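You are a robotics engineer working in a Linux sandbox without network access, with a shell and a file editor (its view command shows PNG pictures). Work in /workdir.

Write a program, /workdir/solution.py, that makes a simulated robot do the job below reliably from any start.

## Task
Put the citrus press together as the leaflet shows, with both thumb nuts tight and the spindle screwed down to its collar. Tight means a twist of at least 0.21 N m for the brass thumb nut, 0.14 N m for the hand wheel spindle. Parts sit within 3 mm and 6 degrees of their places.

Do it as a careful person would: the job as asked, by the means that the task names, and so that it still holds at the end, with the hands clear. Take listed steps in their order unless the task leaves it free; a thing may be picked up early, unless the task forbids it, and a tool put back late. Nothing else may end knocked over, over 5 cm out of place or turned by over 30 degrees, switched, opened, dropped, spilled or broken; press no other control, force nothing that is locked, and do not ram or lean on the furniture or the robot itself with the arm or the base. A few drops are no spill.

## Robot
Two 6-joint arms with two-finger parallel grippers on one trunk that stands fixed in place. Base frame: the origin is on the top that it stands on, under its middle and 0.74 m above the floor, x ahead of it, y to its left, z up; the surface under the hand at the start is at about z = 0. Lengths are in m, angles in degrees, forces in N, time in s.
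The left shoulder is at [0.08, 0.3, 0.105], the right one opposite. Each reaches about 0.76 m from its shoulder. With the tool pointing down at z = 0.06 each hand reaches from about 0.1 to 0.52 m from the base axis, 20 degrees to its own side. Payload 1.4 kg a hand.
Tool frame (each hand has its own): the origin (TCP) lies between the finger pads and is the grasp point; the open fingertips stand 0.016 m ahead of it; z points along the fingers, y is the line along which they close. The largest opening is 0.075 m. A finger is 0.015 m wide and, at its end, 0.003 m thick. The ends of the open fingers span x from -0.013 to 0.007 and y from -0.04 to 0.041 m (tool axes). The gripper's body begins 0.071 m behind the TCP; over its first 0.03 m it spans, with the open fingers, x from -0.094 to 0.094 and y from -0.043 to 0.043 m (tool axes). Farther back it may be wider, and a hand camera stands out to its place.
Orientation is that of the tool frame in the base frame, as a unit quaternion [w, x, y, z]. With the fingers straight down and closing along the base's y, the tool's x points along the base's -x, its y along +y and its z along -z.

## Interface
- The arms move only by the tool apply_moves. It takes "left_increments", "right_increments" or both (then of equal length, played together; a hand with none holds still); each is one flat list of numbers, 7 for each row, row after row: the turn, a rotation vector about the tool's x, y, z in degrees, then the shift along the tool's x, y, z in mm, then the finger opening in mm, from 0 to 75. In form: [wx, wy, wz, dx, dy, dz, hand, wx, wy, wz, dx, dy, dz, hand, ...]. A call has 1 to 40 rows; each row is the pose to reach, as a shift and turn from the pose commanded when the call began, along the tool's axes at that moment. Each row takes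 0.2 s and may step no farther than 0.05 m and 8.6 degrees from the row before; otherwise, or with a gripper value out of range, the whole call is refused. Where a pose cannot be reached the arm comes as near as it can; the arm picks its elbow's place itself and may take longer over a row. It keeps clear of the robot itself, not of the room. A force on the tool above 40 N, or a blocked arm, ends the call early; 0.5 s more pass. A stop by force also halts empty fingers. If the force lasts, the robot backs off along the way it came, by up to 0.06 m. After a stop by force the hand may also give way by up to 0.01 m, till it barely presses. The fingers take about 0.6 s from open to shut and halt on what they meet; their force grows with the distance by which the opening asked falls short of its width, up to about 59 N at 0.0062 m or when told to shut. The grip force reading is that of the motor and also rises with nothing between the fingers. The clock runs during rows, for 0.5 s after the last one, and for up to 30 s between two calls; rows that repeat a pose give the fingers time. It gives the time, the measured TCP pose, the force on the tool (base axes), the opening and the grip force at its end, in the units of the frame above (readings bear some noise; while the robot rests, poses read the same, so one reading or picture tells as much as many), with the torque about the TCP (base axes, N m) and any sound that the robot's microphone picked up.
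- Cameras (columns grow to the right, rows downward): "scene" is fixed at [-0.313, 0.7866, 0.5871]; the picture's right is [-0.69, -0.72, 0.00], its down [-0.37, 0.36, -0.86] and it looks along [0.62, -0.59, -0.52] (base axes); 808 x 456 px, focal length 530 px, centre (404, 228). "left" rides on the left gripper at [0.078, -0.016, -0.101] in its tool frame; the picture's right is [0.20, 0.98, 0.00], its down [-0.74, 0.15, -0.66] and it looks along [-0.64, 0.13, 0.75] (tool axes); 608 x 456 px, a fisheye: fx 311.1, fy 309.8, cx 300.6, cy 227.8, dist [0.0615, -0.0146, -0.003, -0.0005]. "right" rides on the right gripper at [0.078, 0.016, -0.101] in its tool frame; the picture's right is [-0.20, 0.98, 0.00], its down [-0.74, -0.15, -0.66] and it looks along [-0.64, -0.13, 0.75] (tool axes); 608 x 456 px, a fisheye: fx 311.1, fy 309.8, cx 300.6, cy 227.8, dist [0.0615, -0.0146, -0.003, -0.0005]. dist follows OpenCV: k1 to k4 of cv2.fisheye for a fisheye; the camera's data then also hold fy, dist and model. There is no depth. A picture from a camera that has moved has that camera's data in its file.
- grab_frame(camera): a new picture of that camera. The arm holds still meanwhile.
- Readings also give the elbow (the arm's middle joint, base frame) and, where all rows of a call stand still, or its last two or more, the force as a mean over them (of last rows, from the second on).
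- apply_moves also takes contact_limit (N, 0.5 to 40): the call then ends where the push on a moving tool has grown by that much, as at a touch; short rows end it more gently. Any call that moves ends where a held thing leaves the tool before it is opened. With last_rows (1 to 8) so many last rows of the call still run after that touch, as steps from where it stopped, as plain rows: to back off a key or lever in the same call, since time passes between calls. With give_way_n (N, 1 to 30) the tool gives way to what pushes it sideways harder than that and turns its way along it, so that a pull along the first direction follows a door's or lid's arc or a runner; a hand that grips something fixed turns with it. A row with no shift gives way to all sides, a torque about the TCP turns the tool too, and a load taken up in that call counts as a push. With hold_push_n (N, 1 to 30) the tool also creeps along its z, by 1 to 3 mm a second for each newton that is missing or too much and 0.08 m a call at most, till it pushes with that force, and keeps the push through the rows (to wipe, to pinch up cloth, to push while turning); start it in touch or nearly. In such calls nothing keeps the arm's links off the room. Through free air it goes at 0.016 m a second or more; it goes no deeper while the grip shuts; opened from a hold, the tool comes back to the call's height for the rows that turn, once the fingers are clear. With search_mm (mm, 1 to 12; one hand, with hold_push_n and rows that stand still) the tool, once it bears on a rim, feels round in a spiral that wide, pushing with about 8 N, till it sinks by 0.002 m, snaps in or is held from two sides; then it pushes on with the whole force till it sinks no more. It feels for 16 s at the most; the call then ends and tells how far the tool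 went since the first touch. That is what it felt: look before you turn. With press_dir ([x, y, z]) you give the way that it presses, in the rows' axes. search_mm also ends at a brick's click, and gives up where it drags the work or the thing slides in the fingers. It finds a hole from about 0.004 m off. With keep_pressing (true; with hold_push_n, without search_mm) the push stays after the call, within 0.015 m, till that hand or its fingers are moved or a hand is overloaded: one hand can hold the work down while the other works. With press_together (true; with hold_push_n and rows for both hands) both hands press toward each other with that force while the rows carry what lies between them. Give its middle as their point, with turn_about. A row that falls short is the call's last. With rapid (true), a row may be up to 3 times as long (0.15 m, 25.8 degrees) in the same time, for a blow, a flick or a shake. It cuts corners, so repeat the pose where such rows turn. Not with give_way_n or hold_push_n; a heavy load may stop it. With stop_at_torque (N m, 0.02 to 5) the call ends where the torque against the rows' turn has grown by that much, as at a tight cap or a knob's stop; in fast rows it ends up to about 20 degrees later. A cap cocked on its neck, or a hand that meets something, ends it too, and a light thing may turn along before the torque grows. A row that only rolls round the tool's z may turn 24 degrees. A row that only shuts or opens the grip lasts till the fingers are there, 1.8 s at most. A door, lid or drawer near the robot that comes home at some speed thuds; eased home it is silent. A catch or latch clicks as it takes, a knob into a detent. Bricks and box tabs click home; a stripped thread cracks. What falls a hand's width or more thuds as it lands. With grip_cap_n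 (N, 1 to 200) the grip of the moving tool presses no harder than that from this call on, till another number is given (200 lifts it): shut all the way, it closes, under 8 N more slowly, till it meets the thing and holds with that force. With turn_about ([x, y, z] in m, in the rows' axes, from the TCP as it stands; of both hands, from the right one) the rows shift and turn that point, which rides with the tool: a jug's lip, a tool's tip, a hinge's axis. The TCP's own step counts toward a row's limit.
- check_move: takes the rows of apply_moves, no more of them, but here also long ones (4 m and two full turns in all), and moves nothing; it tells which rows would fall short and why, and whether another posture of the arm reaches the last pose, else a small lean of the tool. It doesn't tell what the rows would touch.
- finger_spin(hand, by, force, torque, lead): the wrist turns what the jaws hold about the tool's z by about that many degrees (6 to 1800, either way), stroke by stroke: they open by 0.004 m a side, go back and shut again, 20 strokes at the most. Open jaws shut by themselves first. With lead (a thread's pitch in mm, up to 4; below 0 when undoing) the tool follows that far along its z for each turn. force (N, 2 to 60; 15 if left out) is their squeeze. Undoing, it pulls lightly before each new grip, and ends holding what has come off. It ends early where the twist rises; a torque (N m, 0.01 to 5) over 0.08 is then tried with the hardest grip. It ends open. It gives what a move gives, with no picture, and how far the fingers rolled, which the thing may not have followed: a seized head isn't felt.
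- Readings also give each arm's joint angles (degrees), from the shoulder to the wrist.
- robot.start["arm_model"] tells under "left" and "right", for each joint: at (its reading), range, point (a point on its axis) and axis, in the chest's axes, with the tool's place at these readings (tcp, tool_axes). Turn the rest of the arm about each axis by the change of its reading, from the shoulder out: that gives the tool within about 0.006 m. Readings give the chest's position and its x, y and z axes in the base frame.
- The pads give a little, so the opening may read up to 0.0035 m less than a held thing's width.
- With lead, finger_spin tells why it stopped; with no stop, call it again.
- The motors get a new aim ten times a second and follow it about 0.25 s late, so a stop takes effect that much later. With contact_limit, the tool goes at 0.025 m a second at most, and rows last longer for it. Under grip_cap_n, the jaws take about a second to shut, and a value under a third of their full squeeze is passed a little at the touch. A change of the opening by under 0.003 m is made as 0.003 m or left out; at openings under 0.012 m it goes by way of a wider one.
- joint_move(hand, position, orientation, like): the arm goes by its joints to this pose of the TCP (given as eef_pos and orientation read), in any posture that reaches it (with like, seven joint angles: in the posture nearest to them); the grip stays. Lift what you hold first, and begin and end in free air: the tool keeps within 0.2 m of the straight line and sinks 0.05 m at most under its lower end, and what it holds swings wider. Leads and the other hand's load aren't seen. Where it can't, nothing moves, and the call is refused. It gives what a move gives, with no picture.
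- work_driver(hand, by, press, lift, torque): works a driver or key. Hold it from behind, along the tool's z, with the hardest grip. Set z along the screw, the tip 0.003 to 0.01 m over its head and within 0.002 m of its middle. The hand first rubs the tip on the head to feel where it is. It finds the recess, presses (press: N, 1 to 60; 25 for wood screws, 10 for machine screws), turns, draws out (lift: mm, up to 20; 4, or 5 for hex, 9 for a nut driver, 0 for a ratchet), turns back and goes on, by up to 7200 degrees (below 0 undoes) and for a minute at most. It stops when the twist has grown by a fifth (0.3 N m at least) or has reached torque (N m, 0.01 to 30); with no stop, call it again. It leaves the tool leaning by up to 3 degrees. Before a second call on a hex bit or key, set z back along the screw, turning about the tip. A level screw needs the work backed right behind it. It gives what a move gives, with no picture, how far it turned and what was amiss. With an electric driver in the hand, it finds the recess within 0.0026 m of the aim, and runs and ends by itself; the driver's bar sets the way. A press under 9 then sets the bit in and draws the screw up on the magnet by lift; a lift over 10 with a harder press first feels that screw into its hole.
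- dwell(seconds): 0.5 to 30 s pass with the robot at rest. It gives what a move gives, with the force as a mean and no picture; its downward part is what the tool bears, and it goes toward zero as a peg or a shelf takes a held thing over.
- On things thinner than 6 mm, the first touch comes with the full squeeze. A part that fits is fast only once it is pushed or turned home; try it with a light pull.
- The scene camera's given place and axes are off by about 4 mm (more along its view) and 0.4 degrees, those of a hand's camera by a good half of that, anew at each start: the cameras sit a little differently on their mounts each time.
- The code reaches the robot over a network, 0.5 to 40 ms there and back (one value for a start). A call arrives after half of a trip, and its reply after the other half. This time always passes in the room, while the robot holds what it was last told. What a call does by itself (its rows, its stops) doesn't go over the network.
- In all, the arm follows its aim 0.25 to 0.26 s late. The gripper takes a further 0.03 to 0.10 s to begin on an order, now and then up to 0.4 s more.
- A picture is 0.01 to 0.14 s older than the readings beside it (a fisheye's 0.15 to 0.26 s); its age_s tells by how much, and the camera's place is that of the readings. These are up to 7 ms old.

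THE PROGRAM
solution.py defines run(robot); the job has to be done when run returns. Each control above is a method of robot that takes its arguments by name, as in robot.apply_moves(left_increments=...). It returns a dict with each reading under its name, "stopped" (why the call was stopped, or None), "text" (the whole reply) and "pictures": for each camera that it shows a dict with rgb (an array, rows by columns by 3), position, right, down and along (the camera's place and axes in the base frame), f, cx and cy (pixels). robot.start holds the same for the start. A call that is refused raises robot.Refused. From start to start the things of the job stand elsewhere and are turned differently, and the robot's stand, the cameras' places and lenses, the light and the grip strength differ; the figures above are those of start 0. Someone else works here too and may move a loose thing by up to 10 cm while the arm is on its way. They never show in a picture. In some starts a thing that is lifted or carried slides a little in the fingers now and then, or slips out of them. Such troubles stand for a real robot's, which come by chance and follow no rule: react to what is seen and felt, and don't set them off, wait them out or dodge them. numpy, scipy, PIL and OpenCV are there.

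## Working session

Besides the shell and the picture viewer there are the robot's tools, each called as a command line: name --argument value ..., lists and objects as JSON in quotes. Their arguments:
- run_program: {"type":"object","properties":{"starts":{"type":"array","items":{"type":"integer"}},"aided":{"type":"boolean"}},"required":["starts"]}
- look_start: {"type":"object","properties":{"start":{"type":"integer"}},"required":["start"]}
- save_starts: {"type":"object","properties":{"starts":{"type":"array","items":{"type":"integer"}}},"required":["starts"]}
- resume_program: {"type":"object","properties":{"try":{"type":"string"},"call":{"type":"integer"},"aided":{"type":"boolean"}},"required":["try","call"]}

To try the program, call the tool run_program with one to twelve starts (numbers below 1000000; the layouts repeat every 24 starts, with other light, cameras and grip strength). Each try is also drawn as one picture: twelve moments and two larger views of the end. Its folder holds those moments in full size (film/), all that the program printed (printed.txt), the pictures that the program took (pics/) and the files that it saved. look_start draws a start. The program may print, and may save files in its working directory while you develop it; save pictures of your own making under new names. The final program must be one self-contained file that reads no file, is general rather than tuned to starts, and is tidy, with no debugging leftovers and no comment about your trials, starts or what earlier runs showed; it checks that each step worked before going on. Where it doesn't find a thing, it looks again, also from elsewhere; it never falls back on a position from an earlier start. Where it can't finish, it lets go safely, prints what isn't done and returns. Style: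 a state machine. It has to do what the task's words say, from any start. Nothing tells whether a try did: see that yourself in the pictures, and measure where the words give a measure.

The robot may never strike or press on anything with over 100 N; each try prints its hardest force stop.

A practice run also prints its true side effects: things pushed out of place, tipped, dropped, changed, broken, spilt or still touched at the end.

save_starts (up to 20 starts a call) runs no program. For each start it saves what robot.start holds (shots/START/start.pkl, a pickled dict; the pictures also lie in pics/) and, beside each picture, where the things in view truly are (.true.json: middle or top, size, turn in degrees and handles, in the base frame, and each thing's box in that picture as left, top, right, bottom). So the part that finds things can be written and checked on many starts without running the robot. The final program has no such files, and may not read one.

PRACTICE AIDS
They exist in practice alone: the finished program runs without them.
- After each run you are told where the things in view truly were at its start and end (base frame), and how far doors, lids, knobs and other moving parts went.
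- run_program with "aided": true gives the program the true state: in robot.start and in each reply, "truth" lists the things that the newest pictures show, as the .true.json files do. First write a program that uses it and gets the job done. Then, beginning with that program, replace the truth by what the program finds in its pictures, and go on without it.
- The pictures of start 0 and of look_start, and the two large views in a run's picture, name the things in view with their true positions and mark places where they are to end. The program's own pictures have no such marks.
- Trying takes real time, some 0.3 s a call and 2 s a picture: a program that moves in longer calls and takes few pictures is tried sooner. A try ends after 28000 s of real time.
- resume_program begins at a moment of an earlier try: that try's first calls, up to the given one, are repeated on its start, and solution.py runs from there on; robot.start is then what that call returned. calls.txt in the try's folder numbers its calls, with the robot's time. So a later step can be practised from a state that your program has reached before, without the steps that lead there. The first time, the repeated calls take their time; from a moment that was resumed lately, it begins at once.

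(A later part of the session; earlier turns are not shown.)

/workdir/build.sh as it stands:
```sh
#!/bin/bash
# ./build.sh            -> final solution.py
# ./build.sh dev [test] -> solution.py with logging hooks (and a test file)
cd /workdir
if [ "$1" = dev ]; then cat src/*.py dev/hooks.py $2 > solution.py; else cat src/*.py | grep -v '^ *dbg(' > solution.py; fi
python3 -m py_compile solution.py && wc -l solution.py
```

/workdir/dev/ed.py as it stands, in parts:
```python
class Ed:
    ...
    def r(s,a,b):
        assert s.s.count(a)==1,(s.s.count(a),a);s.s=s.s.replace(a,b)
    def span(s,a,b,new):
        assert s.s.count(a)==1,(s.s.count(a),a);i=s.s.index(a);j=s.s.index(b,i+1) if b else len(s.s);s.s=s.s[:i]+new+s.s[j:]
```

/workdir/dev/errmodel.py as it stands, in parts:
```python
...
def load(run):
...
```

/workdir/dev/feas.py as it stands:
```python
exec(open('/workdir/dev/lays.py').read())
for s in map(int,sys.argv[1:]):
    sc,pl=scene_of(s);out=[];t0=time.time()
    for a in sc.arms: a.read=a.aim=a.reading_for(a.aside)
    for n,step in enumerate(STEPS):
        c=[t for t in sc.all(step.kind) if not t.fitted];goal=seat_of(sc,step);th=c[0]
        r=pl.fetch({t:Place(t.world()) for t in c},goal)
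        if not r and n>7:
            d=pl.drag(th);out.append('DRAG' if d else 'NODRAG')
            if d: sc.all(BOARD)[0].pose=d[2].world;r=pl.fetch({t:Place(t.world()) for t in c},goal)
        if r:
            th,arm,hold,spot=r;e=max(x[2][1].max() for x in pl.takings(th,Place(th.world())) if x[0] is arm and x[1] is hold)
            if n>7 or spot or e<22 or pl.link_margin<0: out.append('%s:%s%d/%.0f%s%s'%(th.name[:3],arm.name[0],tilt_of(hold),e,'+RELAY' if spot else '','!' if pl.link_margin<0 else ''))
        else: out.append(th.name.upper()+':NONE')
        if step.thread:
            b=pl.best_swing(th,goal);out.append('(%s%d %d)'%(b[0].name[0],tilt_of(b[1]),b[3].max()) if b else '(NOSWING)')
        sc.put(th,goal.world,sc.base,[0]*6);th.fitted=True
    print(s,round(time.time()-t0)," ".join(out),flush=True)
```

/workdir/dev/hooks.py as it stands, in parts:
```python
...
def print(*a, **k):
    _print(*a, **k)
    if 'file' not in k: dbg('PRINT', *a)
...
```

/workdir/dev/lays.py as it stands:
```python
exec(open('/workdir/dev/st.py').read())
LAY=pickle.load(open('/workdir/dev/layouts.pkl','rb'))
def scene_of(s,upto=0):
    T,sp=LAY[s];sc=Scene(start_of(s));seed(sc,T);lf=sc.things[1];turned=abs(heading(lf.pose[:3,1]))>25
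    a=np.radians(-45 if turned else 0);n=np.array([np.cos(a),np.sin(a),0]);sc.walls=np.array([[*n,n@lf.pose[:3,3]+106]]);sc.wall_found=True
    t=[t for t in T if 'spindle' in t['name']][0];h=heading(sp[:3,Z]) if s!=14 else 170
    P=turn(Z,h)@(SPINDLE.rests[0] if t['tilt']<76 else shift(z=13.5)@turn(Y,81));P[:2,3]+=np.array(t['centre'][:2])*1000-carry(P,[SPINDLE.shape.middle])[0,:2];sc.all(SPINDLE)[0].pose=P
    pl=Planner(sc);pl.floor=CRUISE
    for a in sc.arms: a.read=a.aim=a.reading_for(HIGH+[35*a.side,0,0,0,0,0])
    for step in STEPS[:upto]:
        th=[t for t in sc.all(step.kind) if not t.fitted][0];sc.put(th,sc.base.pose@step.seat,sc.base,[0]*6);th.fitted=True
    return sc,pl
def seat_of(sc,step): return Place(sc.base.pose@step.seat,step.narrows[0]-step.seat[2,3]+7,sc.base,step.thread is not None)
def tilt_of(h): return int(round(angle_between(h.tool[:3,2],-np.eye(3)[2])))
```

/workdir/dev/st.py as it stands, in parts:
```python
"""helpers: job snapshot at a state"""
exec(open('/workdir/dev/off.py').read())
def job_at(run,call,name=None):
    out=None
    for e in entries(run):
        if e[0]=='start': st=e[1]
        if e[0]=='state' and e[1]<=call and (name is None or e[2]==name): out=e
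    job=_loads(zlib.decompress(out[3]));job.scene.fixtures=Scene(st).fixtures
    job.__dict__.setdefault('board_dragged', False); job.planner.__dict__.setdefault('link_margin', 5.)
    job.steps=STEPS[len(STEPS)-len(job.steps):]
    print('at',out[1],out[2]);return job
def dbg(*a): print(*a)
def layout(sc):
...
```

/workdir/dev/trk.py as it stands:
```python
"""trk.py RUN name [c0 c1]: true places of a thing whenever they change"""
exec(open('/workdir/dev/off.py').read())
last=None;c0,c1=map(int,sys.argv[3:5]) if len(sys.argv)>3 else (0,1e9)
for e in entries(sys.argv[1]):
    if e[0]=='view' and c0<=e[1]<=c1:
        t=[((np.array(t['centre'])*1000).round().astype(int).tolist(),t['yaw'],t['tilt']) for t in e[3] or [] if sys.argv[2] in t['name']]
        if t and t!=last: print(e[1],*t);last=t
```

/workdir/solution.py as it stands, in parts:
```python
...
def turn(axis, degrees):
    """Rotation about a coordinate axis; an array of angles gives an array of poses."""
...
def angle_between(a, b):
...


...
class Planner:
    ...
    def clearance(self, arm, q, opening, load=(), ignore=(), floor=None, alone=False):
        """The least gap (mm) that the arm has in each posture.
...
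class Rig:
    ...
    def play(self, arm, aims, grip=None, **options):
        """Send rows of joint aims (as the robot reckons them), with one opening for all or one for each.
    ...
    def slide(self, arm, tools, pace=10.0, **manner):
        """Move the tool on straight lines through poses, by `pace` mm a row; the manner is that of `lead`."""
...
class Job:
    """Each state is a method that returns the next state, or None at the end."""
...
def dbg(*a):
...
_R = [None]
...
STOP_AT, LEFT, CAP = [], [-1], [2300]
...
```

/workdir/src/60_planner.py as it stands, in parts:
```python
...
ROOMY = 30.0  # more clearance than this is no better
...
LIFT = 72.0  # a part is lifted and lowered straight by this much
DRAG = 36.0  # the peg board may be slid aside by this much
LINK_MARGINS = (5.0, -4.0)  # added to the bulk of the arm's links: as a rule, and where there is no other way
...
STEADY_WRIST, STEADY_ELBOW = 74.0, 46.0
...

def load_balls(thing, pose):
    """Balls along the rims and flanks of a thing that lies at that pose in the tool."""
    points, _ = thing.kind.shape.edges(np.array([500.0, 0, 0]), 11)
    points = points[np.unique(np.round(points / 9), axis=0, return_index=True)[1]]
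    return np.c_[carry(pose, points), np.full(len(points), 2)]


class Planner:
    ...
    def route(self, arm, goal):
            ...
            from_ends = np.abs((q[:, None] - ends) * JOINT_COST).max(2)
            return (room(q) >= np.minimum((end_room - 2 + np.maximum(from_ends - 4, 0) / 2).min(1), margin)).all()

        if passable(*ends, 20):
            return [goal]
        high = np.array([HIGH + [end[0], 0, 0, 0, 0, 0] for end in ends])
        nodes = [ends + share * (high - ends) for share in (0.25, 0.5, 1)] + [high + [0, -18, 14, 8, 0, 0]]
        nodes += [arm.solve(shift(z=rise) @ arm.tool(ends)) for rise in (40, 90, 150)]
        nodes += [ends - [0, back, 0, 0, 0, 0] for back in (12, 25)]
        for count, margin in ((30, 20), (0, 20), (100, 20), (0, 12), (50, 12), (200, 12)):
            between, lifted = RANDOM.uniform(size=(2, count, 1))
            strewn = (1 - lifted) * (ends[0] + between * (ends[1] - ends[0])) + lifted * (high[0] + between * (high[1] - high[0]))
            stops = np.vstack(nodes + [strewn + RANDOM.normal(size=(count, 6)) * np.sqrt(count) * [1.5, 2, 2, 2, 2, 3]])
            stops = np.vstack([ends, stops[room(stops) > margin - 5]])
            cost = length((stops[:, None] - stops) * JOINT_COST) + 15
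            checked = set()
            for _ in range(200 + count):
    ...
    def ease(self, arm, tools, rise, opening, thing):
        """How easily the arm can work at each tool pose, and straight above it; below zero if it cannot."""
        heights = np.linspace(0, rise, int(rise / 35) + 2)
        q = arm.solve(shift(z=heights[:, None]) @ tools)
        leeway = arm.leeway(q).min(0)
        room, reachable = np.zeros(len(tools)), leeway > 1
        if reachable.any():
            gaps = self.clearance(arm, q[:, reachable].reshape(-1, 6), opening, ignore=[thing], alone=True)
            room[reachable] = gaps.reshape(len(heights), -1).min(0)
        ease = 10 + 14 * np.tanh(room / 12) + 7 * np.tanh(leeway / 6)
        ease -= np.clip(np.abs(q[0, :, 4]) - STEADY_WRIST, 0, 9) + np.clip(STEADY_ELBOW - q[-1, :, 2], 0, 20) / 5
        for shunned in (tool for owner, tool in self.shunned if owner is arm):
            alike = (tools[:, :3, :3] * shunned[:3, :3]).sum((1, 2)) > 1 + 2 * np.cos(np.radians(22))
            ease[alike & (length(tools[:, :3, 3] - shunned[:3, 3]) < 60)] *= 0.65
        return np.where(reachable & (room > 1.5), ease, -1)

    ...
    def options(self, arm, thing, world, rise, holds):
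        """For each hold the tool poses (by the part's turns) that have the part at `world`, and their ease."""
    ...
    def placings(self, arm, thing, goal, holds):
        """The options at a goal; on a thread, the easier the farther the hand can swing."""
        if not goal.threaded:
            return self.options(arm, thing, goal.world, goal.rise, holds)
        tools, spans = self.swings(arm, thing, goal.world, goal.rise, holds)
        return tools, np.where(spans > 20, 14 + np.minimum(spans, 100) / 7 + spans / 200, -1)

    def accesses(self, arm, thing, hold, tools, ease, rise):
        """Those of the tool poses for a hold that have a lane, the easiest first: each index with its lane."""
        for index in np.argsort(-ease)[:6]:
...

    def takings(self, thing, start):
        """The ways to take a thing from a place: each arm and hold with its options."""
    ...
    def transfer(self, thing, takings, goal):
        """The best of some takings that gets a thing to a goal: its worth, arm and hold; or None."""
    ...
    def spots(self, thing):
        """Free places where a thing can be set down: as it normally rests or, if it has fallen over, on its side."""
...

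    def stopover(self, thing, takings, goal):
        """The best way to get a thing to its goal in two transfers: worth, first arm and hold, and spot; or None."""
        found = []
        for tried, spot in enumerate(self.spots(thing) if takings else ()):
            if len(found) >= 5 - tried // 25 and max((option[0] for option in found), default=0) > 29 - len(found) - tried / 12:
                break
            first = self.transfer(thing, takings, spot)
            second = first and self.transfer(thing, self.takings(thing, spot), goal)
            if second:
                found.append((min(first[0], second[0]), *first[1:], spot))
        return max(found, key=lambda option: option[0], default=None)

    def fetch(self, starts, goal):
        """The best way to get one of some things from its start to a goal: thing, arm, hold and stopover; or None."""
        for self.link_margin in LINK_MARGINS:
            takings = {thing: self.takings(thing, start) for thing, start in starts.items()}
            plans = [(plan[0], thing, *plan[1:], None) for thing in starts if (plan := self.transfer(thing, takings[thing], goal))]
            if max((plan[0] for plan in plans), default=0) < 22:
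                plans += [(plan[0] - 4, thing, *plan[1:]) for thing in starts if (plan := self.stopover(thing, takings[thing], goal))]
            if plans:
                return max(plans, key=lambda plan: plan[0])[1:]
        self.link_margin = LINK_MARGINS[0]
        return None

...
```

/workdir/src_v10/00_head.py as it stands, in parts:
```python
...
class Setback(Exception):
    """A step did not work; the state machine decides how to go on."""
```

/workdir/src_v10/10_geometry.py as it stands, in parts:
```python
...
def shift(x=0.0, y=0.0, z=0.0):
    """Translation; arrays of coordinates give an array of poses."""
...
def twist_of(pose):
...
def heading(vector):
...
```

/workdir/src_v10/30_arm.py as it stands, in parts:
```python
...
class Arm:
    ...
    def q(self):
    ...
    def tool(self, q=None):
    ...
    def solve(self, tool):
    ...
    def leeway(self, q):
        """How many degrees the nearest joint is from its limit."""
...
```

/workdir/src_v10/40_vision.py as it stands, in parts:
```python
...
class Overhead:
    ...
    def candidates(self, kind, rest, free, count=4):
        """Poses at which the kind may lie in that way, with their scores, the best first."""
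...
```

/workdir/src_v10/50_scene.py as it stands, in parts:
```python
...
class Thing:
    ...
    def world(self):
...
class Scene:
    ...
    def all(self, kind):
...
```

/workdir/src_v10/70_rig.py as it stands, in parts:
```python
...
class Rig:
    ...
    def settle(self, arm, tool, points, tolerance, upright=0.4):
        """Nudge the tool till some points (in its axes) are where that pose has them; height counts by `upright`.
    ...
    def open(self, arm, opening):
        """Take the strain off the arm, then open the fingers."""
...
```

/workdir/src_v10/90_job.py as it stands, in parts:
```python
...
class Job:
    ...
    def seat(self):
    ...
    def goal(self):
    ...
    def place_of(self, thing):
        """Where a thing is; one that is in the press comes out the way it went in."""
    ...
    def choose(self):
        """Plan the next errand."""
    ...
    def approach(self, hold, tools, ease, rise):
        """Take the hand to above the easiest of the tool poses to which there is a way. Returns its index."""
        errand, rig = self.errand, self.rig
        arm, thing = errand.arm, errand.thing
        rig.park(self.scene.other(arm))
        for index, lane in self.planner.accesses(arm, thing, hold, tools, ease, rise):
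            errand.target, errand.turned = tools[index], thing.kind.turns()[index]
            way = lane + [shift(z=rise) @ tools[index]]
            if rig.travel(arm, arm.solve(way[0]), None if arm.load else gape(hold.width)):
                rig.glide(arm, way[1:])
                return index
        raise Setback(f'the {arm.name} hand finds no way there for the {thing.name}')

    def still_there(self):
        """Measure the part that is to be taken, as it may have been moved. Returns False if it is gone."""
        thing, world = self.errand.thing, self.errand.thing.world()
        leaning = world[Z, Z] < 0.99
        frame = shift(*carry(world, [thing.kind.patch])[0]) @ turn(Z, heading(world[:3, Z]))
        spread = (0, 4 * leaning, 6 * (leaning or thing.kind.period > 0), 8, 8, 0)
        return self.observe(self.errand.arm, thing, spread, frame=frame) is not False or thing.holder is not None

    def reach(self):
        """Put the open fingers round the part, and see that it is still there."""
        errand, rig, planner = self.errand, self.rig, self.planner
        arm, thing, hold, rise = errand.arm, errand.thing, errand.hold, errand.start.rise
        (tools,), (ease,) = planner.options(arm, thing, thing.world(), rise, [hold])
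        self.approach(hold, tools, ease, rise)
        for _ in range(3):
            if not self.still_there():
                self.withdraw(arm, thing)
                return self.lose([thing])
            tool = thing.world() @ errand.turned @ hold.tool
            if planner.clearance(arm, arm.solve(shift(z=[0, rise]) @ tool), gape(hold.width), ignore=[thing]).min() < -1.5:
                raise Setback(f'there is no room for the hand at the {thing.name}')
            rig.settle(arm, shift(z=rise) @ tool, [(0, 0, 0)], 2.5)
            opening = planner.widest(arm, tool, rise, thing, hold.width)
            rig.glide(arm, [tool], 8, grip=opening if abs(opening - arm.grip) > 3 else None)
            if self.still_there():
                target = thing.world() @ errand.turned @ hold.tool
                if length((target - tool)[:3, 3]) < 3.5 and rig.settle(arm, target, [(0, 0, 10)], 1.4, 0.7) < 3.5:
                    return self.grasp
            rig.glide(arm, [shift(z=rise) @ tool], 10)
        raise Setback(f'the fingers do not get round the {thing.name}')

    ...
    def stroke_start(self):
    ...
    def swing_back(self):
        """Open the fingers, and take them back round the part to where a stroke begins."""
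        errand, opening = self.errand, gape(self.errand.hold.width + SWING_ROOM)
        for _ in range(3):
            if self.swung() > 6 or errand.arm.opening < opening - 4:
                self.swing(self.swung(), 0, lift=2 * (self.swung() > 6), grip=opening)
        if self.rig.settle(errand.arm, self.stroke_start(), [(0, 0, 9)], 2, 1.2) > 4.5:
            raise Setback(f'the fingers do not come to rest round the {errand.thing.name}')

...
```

```bash
cd /workdir; cat > dev/ed_tmp.py <<'EOF'
exec(open('dev/ed.py').read())
with Ed('src/60_planner.py') as e:
    e.r("nodes += [ends - [0, back, 0, 0, 0, 0] for back in (12, 25)]","nodes += [ends - [0, back, 0, up, 0, 0] for back, up in ((12, 0), (25, 0), (25, 35), (45, 35))]")
    e.r('''def load_balls(''','''def cramp(arm, q):
    """How much harder the hand is to steer and to adjust in a posture."""
    return (np.clip(np.abs(q[..., 4]) - STEADY_WRIST, 0, 9) + np.clip(STEADY_ELBOW - q[..., 2], 0, 20) / 3.5
            + 3 * np.clip(3.5 - arm.leeway(q), 0, 3))


def load_balls(''')
    e.r("leeway > 1\n","leeway > 0.3\n")
    e.span("        ease = 10 + 14 * np.tanh(room / 12)","        for shunned in (tool",
"        ease = np.maximum(10 + 14 * np.tanh(room / 12) + 7 * np.tanh(leeway / 6) - cramp(arm, q).max(0), 1)\n")
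    e.r('''        return tools, np.where(spans > 20, 14 + np.minimum(spans, 100) / 7 + spans / 200, -1)''',
'''        ease = 14 + np.minimum(spans, 100) / 7 + spans / 200 - cramp(arm, arm.solve(shift(z=goal.rise) @ tools))
        return tools, np.where(spans > 20, np.maximum(ease, 1), -1)''')
with Ed('src/90_job.py') as e:
    e.r('''        raise Setback(f'the {arm.name} hand finds no way there''','''        self.planner.shunned += [(arm, tool) for tool in tools[::1 + len(tools) // 8]]
        raise Setback(f'the {arm.name} hand finds no way there''')
    e.r("def still_there(self):","def still_there(self, least=None):")
    e.r("spread, frame=frame) is not False or","spread, frame=frame, least=least) is not False or")
    e.r("            if self.still_there():\n","            if self.still_there(0.2):  # less of it shows between the fingers\n")
    e.r("        if self.rig.settle(errand.arm, self.stroke_start(), [(0, 0, 9)], 2, 1.2) > 4.5:","        if all(self.rig.settle(errand.arm, self.stroke_start(), [(0, 0, 9)], 2, 1.2) > 4.5 for _ in range(2)):")
EOF
python3 dev/ed_tmp.py; (python3 dev/feas.py 0 1 2 3 4 5 6 7 8 9 10 11 > /tmp/f1.txt 2>&1 &); python3 dev/feas.py 12 13 14 15 16 17 18 19 20 21 22 23 > /tmp/f2.txt 2>&1; sleep 5; cat /tmp/f1.txt /tmp/f2.txt
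```

```text
0 5 cra:l0/31+RELAY yok:l38/31 nut:r44/30 (r60 120) nut:l44/29 (l48 112) spi:l90/19+RELAY (l60 112)
1 4 dom:r20/31+RELAY yok:l38/31 nut:l44/30 (l44 75) nut:l48/26 (l48 112) spi:l76/30 (l68 112)
2 4 yok:l38/30 nut:r44/30 (r52 112) nut:l44/30 (l44 97) spi:l76/27 (l60 112)
3 2 yok:l38/31 nut:r44/30 (l60 120) nut:r44/30 (r48 112) spi:r76/23 (l68 112)
4 5 yok:l44/19! nut:l38/31 (l52 112) nut:r26/30+RELAY (l44 82) spi:r40/26+RELAY (l60 112)
5 20 con:r40/22 yok:l48/23 nut:l20/22+RELAY (r68 90) nut:l44/29 (l68 127) spi:r84/31 (l76 112)
6 1 yok:l48/26 nut:l44/30 (l44 105) nut:l44/29 (l44 105) spi:r84/31 (r84 112)
7 2 yok:l32/29 nut:r44/30 (r60 120) nut:l44/29 (l60 112) spi:l90/21+RELAY (r76 120)
12 3 yok:l32/30 nut:l44/29 (l44 97) nut:l44/29 (l60 105) spi:l84/24 (l68 112)
13 3 yok:l38/31 nut:r44/30 (r60 120) nut:l44/25 (l52 97) spi:r84/30 (r68 112)
14 4 yok:l10/31+RELAY nut:l44/30 (l44 105) nut:l44/30 (l48 105) spi:r40/24+RELAY (l68 97)
15 4 yok:l44/30 nut:l44/30 (l68 127) nut:l44/30 (r68 120) spi:r90/21+RELAY (l68 120)
16 3 yok:l38/30 nut:l44/29 (l44 82) nut:r44/30 (l68 127) spi:r84/30 (l76 120)
17 5 yok:l44/23+RELAY! nut:l44/30 (l68 127) nut:l48/25 (l68 82) spi:r90/21+RELAY (l68 112)
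18 3 yok:l38/31 nut:r48/25 (r68 120) nut:l48/17 (l44 105) spi:r100/28+RELAY (r76 120)
19 3 yok:r44/29 nut:r44/30 (l68 127) nut:r44/30 (l68 90) spi:r60/30 (r68 120)
20 2 yok:l44/30 nut:l38/31 (l48 105) nut:l38/30 (l60 105) spi:l76/30 (l60 90)
21 2 yok:l38/31 nut:l44/29 (l48 105) nut:r44/30 (r68 127) spi:l52/23 (r76 120)
22 3 yok:l38/31 nut:r48/25 (r68 120) nut:r0/31+RELAY (l38 97) spi:r76/31 (r76 112)
23 3 yok:l38/31 nut:l44/29 (l44 105) nut:l44/23 (r68 112) spi:l60/30 (r84 112)
```

```bash
cd /workdir; sleep 20; tail -4 /tmp/f1.txt; cat > /tmp/t1.py <<'EOF'
exec(open('/workdir/dev/lays.py').read())
for c in (265,280,298,315):
    job=job_at('021_start54',c,'choose');sc,pl=job.scene,job.planner;pl.shunned=[]
    job.choose();e=job.errand;arm,thing=e.arm,e.thing;goal=job.goal()
    (tools,),(ease,)=pl.placings(arm,thing,goal,[e.hold])
    print(arm.name,tilt_of(e.hold),twist_of(e.hold.tool).round(),e.spot is not None,ease,arm.leeway(arm.solve(shift(z=goal.rise)@tools)).round(1))
EOF
python3 /tmp/t1.py
```

```text
8 2 dom:r10/31+RELAY yok:l38/31 nut:l44/29 (l44 105) nut:l44/29 (l60 120) spi:r84/17 (l68 112)
9 2 yok:l44/30 nut:l44/29 (r60 120) nut:r44/29+RELAY (l60 112) spi:r90/21+RELAY (r76 120)
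10 1 yok:r32/30 nut:r44/30 (l68 127) nut:r44/30 (r44 105) spi:r68/29 (r68 112)
11 3 yok:l38/31 nut:l44/29 (r68 120) nut:l44/23 (r68 82) DRAG spi:r30/30+RELAY (r76 112)
at 265 choose
left 48 [-42. 126.  19.  -3.  -2.  21.] False [-1.   18.85] [-68.4   1.4]
at 280 choose
left 48 [-42. 126.  19.  -3.  -2.  21.] False [-1.   18.68] [-68.5   1.4]
at 298 choose
left 48 [-42. 126.  19.  -3.  -2.  21.] False [-1.   18.69] [-68.6   1.4]
at 315 choose
left 48 [-42. 126.  19.  -3.  -2.  21.] False [-1.   18.48] [-68.5   1.4]
```

```bash
cd /workdir; grep -h "reach yoke" runs/*_start6/dbg.txt runs/*_start30/dbg.txt; cat > /tmp/t1.py <<'EOF'
exec(open('/workdir/dev/lays.py').read())
job=job_at('021_start54',265,'choose');sc,pl=job.scene,job.planner;pl.shunned=[]
thing=job.candidates()[0];goal=job.seat()
for arm in sc.arms:
    T,E=pl.placings(arm,thing,goal,thing.holds);T0,E0=pl.options(arm,thing,thing.world(),LIFT,thing.holds)
    for h,t,e,e0 in zip(thing.holds,T,E,E0):
        if e.max()>0:
            q=arm.solve(shift(z=goal.rise)@t[e.argmax()])
            print(arm.name,tilt_of(h),'az %.0f'%heading(h.tool[:3,2]),h.width,'goal %.1f'%e.max(),'take %.1f'%e0.max(),q.round(),arm.leeway(q).round(1),'db %.1f'%h.drawback,any(pl.accesses(arm,thing,h,t,e,goal.rise)))
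tk=pl.takings(thing,job.place_of(thing));print(pl.transfer(thing,tk,goal)[0],pl.stopover(thing,tk,goal))
EOF
python3 /tmp/t1.py
```

```text
[247 511s] reach yoke left tilt 44 w 34  cpu 58
[270 570s] reach yoke left tilt 44 w 34  cpu 64
[288 602s] reach yoke left tilt 44 w 34  cpu 66
at 265 choose
left 48 az -37 34 goal 15.9 take 21.4 [-35.  -9.  85.  87.  45. -67.] 0.7 db 4.6 True
left 52 az -37 34 goal 20.6 take -1.0 [-38. -10.  88.  86.  50. -69.] 2.0 db 4.7 True
left 60 az -37 34 goal 24.4 take -1.0 [-42. -12.  93.  84.  59. -73.] 3.9 db 5.0 True
left 68 az -37 34 goal 19.0 take -1.0 [-46. -13.  99.  83.  67. -78.] 4.6 db 5.3 True
left 48 az 37 34 goal 18.9 take 26.6 [  6.  -9.  85.  87. -45.  66.] 1.4 db 4.6 True
left 52 az 37 34 goal 23.8 take -1.0 [  9. -11.  88.  85. -50.  68.] 2.8 db 4.7 True
left 60 az 37 34 goal 25.2 take -1.0 [ 13. -12.  94.  83. -58.  71.] 5.0 db 5.0 True
left 68 az 37 34 goal 19.9 take -1.0 [ 17. -14.  99.  82. -67.  76.] 6.2 db 5.3 True
right 60 az -29 34 goal 24.9 take -1.0 [ 69.  39.  38.  45. -19.  12.] 17.9 db 3.0 True
right 68 az -29 34 goal 20.8 take -1.0 [ 70.  28.  62.  24. -21.  10.] 41.9 db 3.3 True
right 60 az -15 34 goal 29.4 take -1.0 [65. 34. 46. 40. -4.  3.] 25.4 db 3.0 True
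right 68 az -15 34 goal 25.5 take -1.0 [65. 25. 67. 20. -4.  2.] 46.4 db 3.3 True
right 60 az 0 34 goal 29.7 take -1.0 [61. 36. 43. 42. 13. -7.] 23.1 db 3.0 True
right 68 az 0 34 goal 28.7 take -1.0 [61. 26. 65. 21. 14. -5.] 44.9 db 3.3 True
right 60 az 15 34 goal 21.3 take -1.0 [ 58.  46.  25.  54.  29. -17.] 4.5 db 3.0 True
right 68 az 15 34 goal 25.5 take -1.0 [ 57.  32.  56.  28.  32. -14.] 36.2 db 3.3 True
right 68 az 29 34 goal 17.5 take -1.0 [ 54.  43.  35.  44.  47. -24.] 14.9 db 3.3 True
right 68 az -37 34 goal 21.5 take -1.0 [ 72.  32.  55.  29. -30.  14.] 35.2 db 5.3 True
right 52 az 0 16 goal 24.5 take -1.0 [61. 37. 34. 57. 12. -9.] 14.2 db 3.2 True
right 60 az 0 16 goal 26.7 take -1.0 [60. 25. 61. 35. 14. -7.] 40.8 db 3.5 True
right 68 az 0 16 goal 25.9 take -1.0 [59. 18. 77. 18. 15. -6.] 57.2 db 3.8 True
19.91075381254378 (np.float64(19.91075381254378), <__main__.Arm object at 0x7fa9e08ffb60>, Hold(tool=array([[-0.82,  0.48,  0.3 , -2.17],
       [ 0.46,  0.87, -0.17,  1.2 ],
       [-0.34,  0.  , -0.94, 19.93],
       [ 0.  ,  0.  ,  0.  ,  1.  ]]), width=34, drawback=1.6666666666666665), Place(world=array([[   0.71,    0.71,    0.  ,  213.31],
       [  -0.71,    0.71,    0.  , -139.56],
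       [   0.  ,    0.  ,    1.  ,    0.  ],
       [   0.  ,    0.  ,    0.  ,    1.  ]]), rise=72.0, holder=None, threaded=False))
```

```bash
cd /workdir; cat > dev/ed_tmp.py <<'EOF'
exec(open('dev/ed.py').read())
with Ed('src/60_planner.py') as e:
    e.span("    def stopover(self, thing, takings, goal):","    def fetch(",'''    def stopover(self, thing, takings, goal, least):
        """The best way, if worth more than the least, to get a thing to its goal in two transfers.

        Returns its worth, the first arm and hold, and the spot; or None.
        """
        found = []
        for tried, spot in enumerate(self.spots(thing) if takings else ()):
            if len(found) >= 5 - tried // 25 and max((option[0] for option in found), default=0) > 25 - len(found) - tried / 12:
                break
            first = self.transfer(thing, takings, spot)
            second = first and first[0] - DETOUR > least and self.transfer(thing, self.takings(thing, spot), goal)
            if second and second[0] - DETOUR > least:
                found.append((min(first[0], second[0]) - DETOUR, *first[1:], spot))
        return max(found, key=lambda option: option[0], default=None)

''')
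    e.span("            if max((plan[0] for plan in plans), default=0) < 22:","            if plans:",'''            direct = max((plan[0] for plan in plans), default=-ROOMY)
            if direct < 22:
                plans += [(plan[0], thing, *plan[1:]) for thing in starts if (plan := self.stopover(thing, takings[thing], goal, direct))]
''')
    e.r("DRAG = 36.0","DETOUR = 4.0  # a plan is worth this much less if the part is set down on the way\nDRAG = 36.0")
EOF
python3 dev/ed_tmp.py;  cat > /tmp/t1.py <<'EOF'
exec(open('/workdir/dev/lays.py').read())
job=job_at('021_start54',265,'choose');sc,pl=job.scene,job.planner;pl.shunned=[]
thing=job.candidates()[0];goal=job.seat();t0=time.time()
tk=pl.takings(thing,job.place_of(thing));d=pl.transfer(thing,tk,goal)[0];r=pl.stopover(thing,tk,goal,d);print(d,r,time.time()-t0)
if r:
    print(r[1].name,tilt_of(r[2]));s=pl.transfer(thing,pl.takings(thing,r[3]),goal);print(s[0],s[1].name,tilt_of(s[2]),s[2].width)
EOF
python3 /tmp/t1.py; grep -l "reach yoke.*relay" runs/*/dbg.txt
```

```text
at 265 choose
19.91075381254378 (np.float64(24.824380686514246), <__main__.Arm object at 0x7f7766bffa10>, Hold(tool=array([[ -0.79,   0.  ,   0.62, -39.56],
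       [  0.  ,   1.  ,   0.  ,   0.  ],
       [ -0.62,   0.  ,  -0.79,  19.42],
       [  0.  ,   0.  ,   0.  ,   1.  ]]), width=16, drawback=2.7666666666666666), Place(world=array([[  0.16,   0.99,   0.  , 479.6 ],
       [ -0.99,   0.16,   0.  , -23.86],
       [  0.  ,  -0.  ,   1.  ,  49.87],
       [  0.  ,   0.  ,   0.  ,   1.  ]]), rise=72.0, holder=None, threaded=False)) 2.1566240787506104
left 38
28.824380686514246 right 60 16
runs/015_start4/dbg.txt
runs/018_start41/dbg.txt
runs/021_start65/dbg.txt
```

```bash
cd /workdir; for r in 015_start4 018_start41 021_start65; do python3 dev/trk.py $r yoke | head -12; echo; done; for r in $(grep -l "reach nut.*relay" runs/*/dbg.txt | xargs -n1 dirname | xargs -n1 basename); do echo $r; python3 dev/trk.py $r nut | grep ", 5[0-9]\]" | head -2; done; (python3 dev/feas.py 0 1 2 3 4 5 6 7 8 9 10 11 > /tmp/f1.txt 2>&1 &); python3 dev/feas.py 12 13 14 15 16 17 18 19 20 21 22 23 > /tmp/f2.txt 2>&1; sleep 30; cat /tmp/f1.txt /tmp/f2.txt
```

```text
7 ([677, 263, 7], -151.0, 0)
326 ([668, 265, 63], -147.0, 9)
327 ([668, 265, 64], -147.0, 9)
329 ([660, 264, 50], -147.0, 12)
331 ([652, 262, 37], -147.0, 14)
334 ([278, -112, 87], 83.0, 21)
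340 ([271, -121, 96], 81.0, 21)
345 ([231, -83, 7], 39.0, 0)
366 ([225, -79, 54], 40.0, 14)
369 ([325, 36, 228], -56.0, 60)
371 ([139, 32, 139], 84.0, 87)
373 ([136, -60, 142], 10.0, 75)

6 ([669, 284, 7], 52.0, 0)
289 ([660, 284, 58], 46.0, 3)
295 ([303, 137, 7], 7.0, 0)
301 ([300, 139, 75], 7.0, 1)
304 ([467, 179, 249], -58.0, 2)
310 ([470, 178, 257], -58.0, 1)
320 ([470, 178, 221], -58.0, 0)
353 ([470, 178, 221], -57.0, 0)
545 ([470, 178, 221], -58.0, 0)

7 ([669, 284, 7], 52.0, 0)
259 ([668, 284, 83], 48.0, 1)
265 ([176, 17, 7], -102.0, 0)
271 ([177, 18, 79], -102.0, 0)
274 ([469, 177, 251], -58.0, 0)
278 ([471, 178, 253], -58.0, 0)
286 ([470, 178, 221], -58.0, 0)
643 ([470, 178, 221], -59.0, 0)
655 ([470, 178, 221], -58.0, 0)
666 ([470, 178, 221], -59.0, 0)

015_start11
357 ([511, 15, 58], 169.0, 0) ([447, -59, 8], 166.0, 0)
018_start28
021_start53
454 ([426, 76, 236], 40.0, 0) ([200, -52, 58], -123.0, 0)
0 4 cra:l0/31+RELAY yok:l38/31 nut:r44/30 (r60 120) nut:l44/29 (l48 112) spi:l90/19+RELAY (l60 112)
1 3 dom:r20/31+RELAY yok:l38/31 nut:l44/30 (l44 75) nut:l48/26 (l48 112) spi:l76/30 (l68 112)
2 4 yok:l38/30 nut:r44/30 (r52 112) nut:l44/30 (l44 97) spi:l76/27 (l60 112)
3 2 yok:l38/31 nut:r44/30 (l60 120) nut:r44/30 (r48 112) spi:r76/23 (l68 112)
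4 4 yok:l44/19! nut:l38/31 (l52 112) nut:r26/30+RELAY (l44 82) spi:r40/26+RELAY (l60 112)
5 20 con:r40/22 yok:l48/23 nut:l20/22+RELAY (r68 90) nut:l44/29 (l68 127) spi:r84/31 (l76 112)
6 2 yok:l48/26 nut:l44/30 (l44 105) nut:l44/29 (l44 105) spi:r84/31 (r84 112)
7 2 yok:l32/29 nut:r44/30 (r60 120) nut:l44/29 (l60 112) spi:l90/21+RELAY (r76 120)
8 2 dom:r10/31+RELAY yok:l38/31 nut:l44/29 (l44 105) nut:l44/29 (l60 120) spi:r84/17 (l68 112)
9 3 yok:l44/30 nut:l44/29 (r60 120) nut:r44/29+RELAY (l60 112) spi:r90/21+RELAY (r76 120)
10 2 yok:r32/30 nut:r44/30 (l68 127) nut:r44/30 (r44 105) spi:r68/29 (r68 112)
11 3 yok:l38/31 nut:l44/29 (r68 120) nut:l44/23 (r68 82) DRAG spi:r30/30+RELAY (r76 112)
12 3 yok:l32/30 nut:l44/29 (l44 97) nut:l44/29 (l60 105) spi:l84/24 (l68 112)
13 3 yok:l38/31 nut:r44/30 (r60 120) nut:l44/25 (l52 97) spi:r84/30 (r68 112)
14 3 yok:l10/31+RELAY nut:l44/30 (l44 105) nut:l44/30 (l48 105) spi:r40/24+RELAY (l68 97)
15 4 yok:l44/30 nut:l44/30 (l68 127) nut:l44/30 (r68 120) spi:r90/21+RELAY (l68 120)
16 3 yok:l38/30 nut:l44/29 (l44 82) nut:r44/30 (l68 127) spi:r84/30 (l76 120)
17 4 yok:l44/23+RELAY! nut:l44/30 (l68 127) nut:l48/25 (l68 82) spi:r90/21+RELAY (l68 112)
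18 3 yok:l38/31 nut:r48/25 (r68 120) nut:l48/17 (l44 105) spi:r100/28+RELAY (r76 120)
19 3 yok:r44/29 nut:r44/30 (l68 127) nut:r44/30 (l68 90) spi:r60/30 (r68 120)
20 2 yok:l44/30 nut:l38/31 (l48 105) nut:l38/30 (l60 105) spi:l76/30 (l60 90)
21 2 yok:l38/31 nut:l44/29 (l48 105) nut:r44/30 (r68 127) spi:l52/23 (r76 120)
22 4 yok:l38/31 nut:r48/25 (r68 120) nut:r0/31+RELAY (l38 97) spi:r76/31 (r76 112)
23 3 yok:l38/31 nut:l44/29 (l44 105) nut:l44/23 (r68 112) spi:l60/30 (r84 112)
```

```bash
cd /workdir; cat dev/slips.py; for d in runs/01[5-9]_* runs/021_*; do n=$(grep -c "not in the hand\|left the tool\|does not show where" $d/printed.txt); if [ $n -gt 0 ]; then echo "$d: $(grep "not in the hand\|left the tool\|does not show where" $d/printed.txt | cut -c1-90 | tr '\n' '|')  => $(grep -h 'put together\|Not done\|DEV STOP' $d/printed.txt)"; fi; done; ls -d runs/01[5-9]_* runs/021_* | wc -l
```

```text
"""slips.py RUNS: each slip-out, and the part's true pose in the following pictures"""
exec(open('/workdir/dev/off.py').read())
import re
for run in sys.argv[1:]:
    run=run.split('/')[-1]
    try: L=open(f'/workdir/runs/{run}/dbg.txt').read().split('\n')
    except: continue
    part=None;ev=[]
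    for l in L:
        m=re.match(r'\[(\d+) \d+s\] reach (\w+) (\w+) tilt (\d+)',l)
        if m: part=m.group(2);info=m.group(3,4)
        m=re.match(r'\[(\d+) \d+s\] PRINT (\w+): .*(left the tool|not in the hand)',l)
        if m and m.group(2) not in('tighten','finish'): ev.append((int(m.group(1)),m.group(2),part,info))
    if not ev: continue
    E=[(e[0],e[1],e[3] if e[0]=='view' else e[4] if e[0]=='call' else None) for e in entries(run) if e[0] in('view','call')]
    for c,state,part,info in ev:
        pos=[np.array(r[info[0]+'_eef_pos'])*1000 for k,n,r in E if k=='call' and n<=c and 'left_eef_pos' in r][-1]
        bef=[t for k,n,T in E if k=='view' and n<c for t in T or [] if part in NAMES.get(t['name'],BASE).name][-1]
        aft=[t for k,n,T in E if k=='view' and c<n<c+14 for t in T or [] if part in NAMES.get(t['name'],BASE).name]
        f=lambda t:(np.round(np.array(t['centre'])*1000).astype(int).tolist(),t['yaw'],t['tilt'])
        print(run,c,state,part,info,'tool',pos.round(),'before',f(bef),'after',sorted({str(f(t)) for t in aft})[:3])
runs/015_start4: line_up: the yoke is not in the hand|  => Not done: nut, spindle
runs/015_start9: give_up: the left arm was stopped (stopped in row 6 (left hand): the held thing left the t|  => Not done: cradle, funnel, cone, dome, sleeve, sleeve, yoke, nut, nut, spindle
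runs/017_start16: grasp: the right arm was stopped (stopped in row 7 (right hand): the held thing left the t|  => The press is put together.
runs/017_start18: grasp: the left arm was stopped (stopped in row 6 (left hand): the held thing left the too|  => The press is put together.
runs/017_start21: line_up: the cradle does not show where it should in the hand|  => The press is put together.
runs/018_start25: grasp: the right arm was stopped (stopped in row 8 (right hand): the held thing left the t|finish: the left arm was stopped (stopped in row 11 (left hand): the held thing left the t|  => The press is put together.
runs/018_start26: grasp: the right arm was stopped (stopped in row 14 (right hand): the held thing left the |  => Not done: cup, sieve, cradle, funnel, cone, dome, sleeve, sleeve, yoke, nut, nut, spindle
runs/018_start27: tighten: the left arm was stopped (stopped in row 3 (left hand): the held thing left the t|tighten: the right arm was stopped (stopped in row 1 (right hand): the held thing left the|  => Not done: spindle
runs/018_start30: grasp: the left arm was stopped (stopped in row 10 (left hand): the held thing left the to|  => Not done: yoke, nut, nut, spindle
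runs/018_start41: grasp: the left arm was stopped (stopped in row 12 (left hand): the held thing left the to|  => The press is put together.
runs/019_start44: deliver: the left arm was stopped (stopped in row 5 (left hand): the held thing left the t|  => The press is put together.
61
```

```bash
cd /workdir; python3 dev/slips.py runs/017_* runs/018_* runs/019_* 2>&1 | cut -c1-260; cat dev/fake2.py
```

```text
017_start16 521 grasp spindle ('right', '76') tool [ 427. -176.   71.] before ([398, -168, 21], 171.0, 81) after ['([393, -167, 21], 122.0, 81)']
017_start18 98 grasp cup ('left', '20') tool [505. 202.  94.] before ([510, 209, 25], 90.0, 0) after ['([507, 211, 25], 94.0, 0)']
018_start25 190 grasp dome ('right', '10') tool [ 279. -279.  110.] before ([280, -277, 29], 61.0, 0) after ['([279, -256, 29], 48.0, 0)']
018_start26 65 grasp cup ('right', '40') tool [192. 233. 119.] before ([187, 243, 25], -99.0, 0) after ['([250, 289, 27], -54.0, 86)']
018_start30 295 grasp yoke ('left', '44') tool [123.  74.  96.] before ([122, 72, 7], -71.0, 0) after ['([121, 76, 7], -77.0, 0)']
018_start41 64 grasp cup ('left', '40') tool [448. 480. 116.] before ([449, 483, 25], -4.0, 0) after ['([414, 493, 25], -1.0, 0)']
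019_start44 537 deliver spindle ('left', '76') tool [389. 120. 195.] before ([336, 63, 85], -81.0, 72) after ['([406, 162, 16], 139.0, 72)']
"""blind kinematic smoke test of the states after the survey"""
import sys,types,os,numpy as np
sys.path.insert(0,'/workdir/dev');from fake import fake
m=types.ModuleType('sol');sys.modules['sol']=m;exec(compile(open('/workdir/solution.py').read(),'solution.py','exec'),m.__dict__);G=m.__dict__
off=open('/workdir/dev/off.py').read();exec(off[off.index('NAMES='):off.index('def old_views')]+off[off.index('def seed'):off.index('import zlib')],G)
for s in sys.argv[1:]:
    r=fake(G,int(s));J=[];ap=r.apply_moves
    def apply_moves(**k):
        rep=ap(**k)
        for a in ('left','right'):
            if rep[a+'_opening']==0: rep[a+'_opening']=J[0].errand.hold.width/1000
        if 'stop_at_torque' in k: rep['stopped']='the torque grew'
        else: rep['stopped']=None
        return rep
    r.apply_moves=apply_moves
    m.Scene.measure=lambda *a,**k:{};m.Scene.refit=lambda *a,**k:True
    m.Rig.look=lambda self,arm:None;m.Arm.yielding=lambda s,q:np.zeros(6)
    def get_up(self):
        J.append(self);sc=self.scene
        for arm in sc.arms: self.rig.rise(arm);arm.leads=arm.leads*0
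        m.FRICTION=m.FRICTION*0
        m.seed(sc,r.start['truth']);lf=sc.things[1];sp=sc.all(m.SPINDLE)[0]
        if sp.pose is not None: sp.pose=m.shift(*sp.pose[:2,3])@m.turn(2,90)@m.shift(-37)@m.SPINDLE.rests[0]
        a=np.radians(-45 if lf.pose is None or abs(m.heading(lf.pose[:3,1]))>25 else 0);sc.walls=np.array([[np.cos(a),np.sin(a),0,690 if a==0 else 545]]);sc.wall_found=True
        self.planner.floor=m.CRUISE
        return self.choose
    m.Job.get_up=get_up
    m.run(r)
```

```bash
cd /workdir; cat > /tmp/t4.py <<'EOF'
exec(open('/workdir/dev/lays.py').read())
print({s:[round(x*1000) for x in [t for t in LAY[s][0] if t['name']=='press base'][0]['centre'][:2]] for s in range(24)})
EOF
python3 /tmp/t4.py > /tmp/bases.txt; cat /tmp/bases.txt; cat > dev/t_drop.py <<EOF
_BASES = $(cat /tmp/bases.txt)
DROPS = {6: ['nut'], 8: ['cup', 'sleeve'], 9: ['funnel', 'nut'], 10: ['sieve', 'dome', 'spindle'], 12: ['cone', 'sleeve'], 13: ['cradle', 'funnel', 'yoke'],
         15: ['dome', 'nut'], 16: ['sleeve', 'nut'], 19: ['cup', 'cone', 'spindle'], 20: ['funnel', 'sleeve'], 21: ['sieve', 'dome', 'nut']}
CAP[0] = 2150
_deliver = Job.deliver
_rng = np.random.default_rng(5)
def deliver(self):
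    b = [t for t in _R[0].start['truth'] if t['name'] == 'press base'][0]['centre']
    lay = min(_BASES, key=lambda s: np.hypot(_BASES[s][0] - 1000 * b[0], _BASES[s][1] - 1000 * b[1]))
    e, todo = self.errand, DROPS.get(lay, [])
    if e.thing.name in todo:
        todo.remove(e.thing.name); arm = e.arm
        a = np.random.default_rng(lay * 7 + len(todo)).uniform(15, 55)
        for tool in [shift(z=10) @ arm.tool() @ turn(Y, s * k * a) for k in (1, .6, 0) for s in (1, -1)]:
            q = arm.solve(tool)
            if arm.leeway(q) > 2 and self.planner.clearance(arm, q, arm.opening, load_balls(e.thing, e.thing.pose))[0] > 10:
                self.rig.slide(arm, [tool], 10); break
        dbg('TEST DROP', e.thing.name, e.thing.world()[:3, 3], 'tilt', angle_between(e.thing.world()[:3, Z], np.eye(3)[Z]))
        self.rig.play(arm, [arm.aim] * 6, e.width + 10); self.rig.play(arm, [arm.aim] * 3, 0)
    return _deliver(self)
Job.deliver = deliver
EOF
./build.sh dev; cd /tmp/w; cp /workdir/solution.py .; timeout 500 python3 /workdir/dev/fake2.py 12 13 2>&1 | tail -15; cd /workdir; ./build.sh dev dev/t_drop.py; for s in 56 57 58 60 61 63 64 67 68 69; do python3 - <<EOF
import pickle
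d=pickle.load(open('/workdir/shots/$((s%24))/start.pkl','rb'));print($s,any(t['name']=='press base' for t in d.get('truth',[])))
EOF
done
```

```text
{0: [307, 29], 1: [434, 142], 2: [246, 7], 3: [324, -65], 4: [428, 250], 5: [486, 36], 6: [317, 231], 7: [311, 98], 8: [372, 182], 9: [350, 85], 10: [344, -130], 11: [239, 181], 12: [367, 198], 13: [270, 122], 14: [321, 262], 15: [410, 134], 16: [372, 21], 17: [470, 178], 18: [225, 169], 19: [392, -45], 20: [315, 271], 21: [283, 64], 22: [237, 174], 23: [317, 191]}
2596 solution.py
The press is put together.
time 1553 cpu 13 left []
The press is put together.
time 1552 cpu 25 left []
2617 solution.py
56 False
57 False
58 False
60 False
61 False
63 False
64 False
67 False
68 False
69 False
```

```bash
cd /workdir; python3 - <<'EOF'
s=open('dev/t_drop.py').read()
s=s.replace("b = [t for t in _R[0].start['truth'] if t['name'] == 'press base'][0]['centre']","b = ([t['centre'] for t in _R[0].start.get('truth', []) if t['name'] == 'press base'] + [self.scene.base.pose[:3, 3] / 1000])[0]")
open('dev/t_drop.py','w').write(s)
EOF
./build.sh dev dev/t_drop.py; cd /tmp/w; cp /workdir/solution.py .; rm -f dbg.txt; timeout 500 python3 /workdir/dev/fake2.py 12 13 2>&1 | tail -15; grep "TEST" dbg.txt; cd /workdir; rm -rf src_v11; cp -r src src_v11
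```

```text
2617 solution.py
The press is put together.
time 1564 cpu 13 left []
The press is put together.
time 1562 cpu 23 left []
grep: dbg.txt: No such file or directory
```

```bash
cd /workdir; grep -n "chdir" dev/fake.py; find /tmp /workdir -maxdepth 2 -name dbg.txt -mmin -10 | xargs grep -H "TEST" | tail -5
```

```text
5:    sys.path.insert(0,'/workdir/dev');os.chdir('/workdir');from lay import things
6:    st['truth']=things(s);os.makedirs('/tmp/fk',exist_ok=True);os.chdir('/tmp/fk');os.system('rm -f /tmp/fk/*')
/tmp/fk/dbg.txt:[31 88s] TEST DROP cradle [284.51 483.41  87.26] tilt 54.42364822853412
/tmp/fk/dbg.txt:[47 137s] TEST DROP funnel [ 257.14 -125.94   95.33] tilt 39.031780280397506
/tmp/fk/dbg.txt:[112 332s] TEST DROP yoke [370.56 459.81  82.46] tilt 26.32310275200749find: ‘/tmp/bash_tool_7b0d515e-7e00-41c1-9328-289a1233e30f’: Permission denied
```

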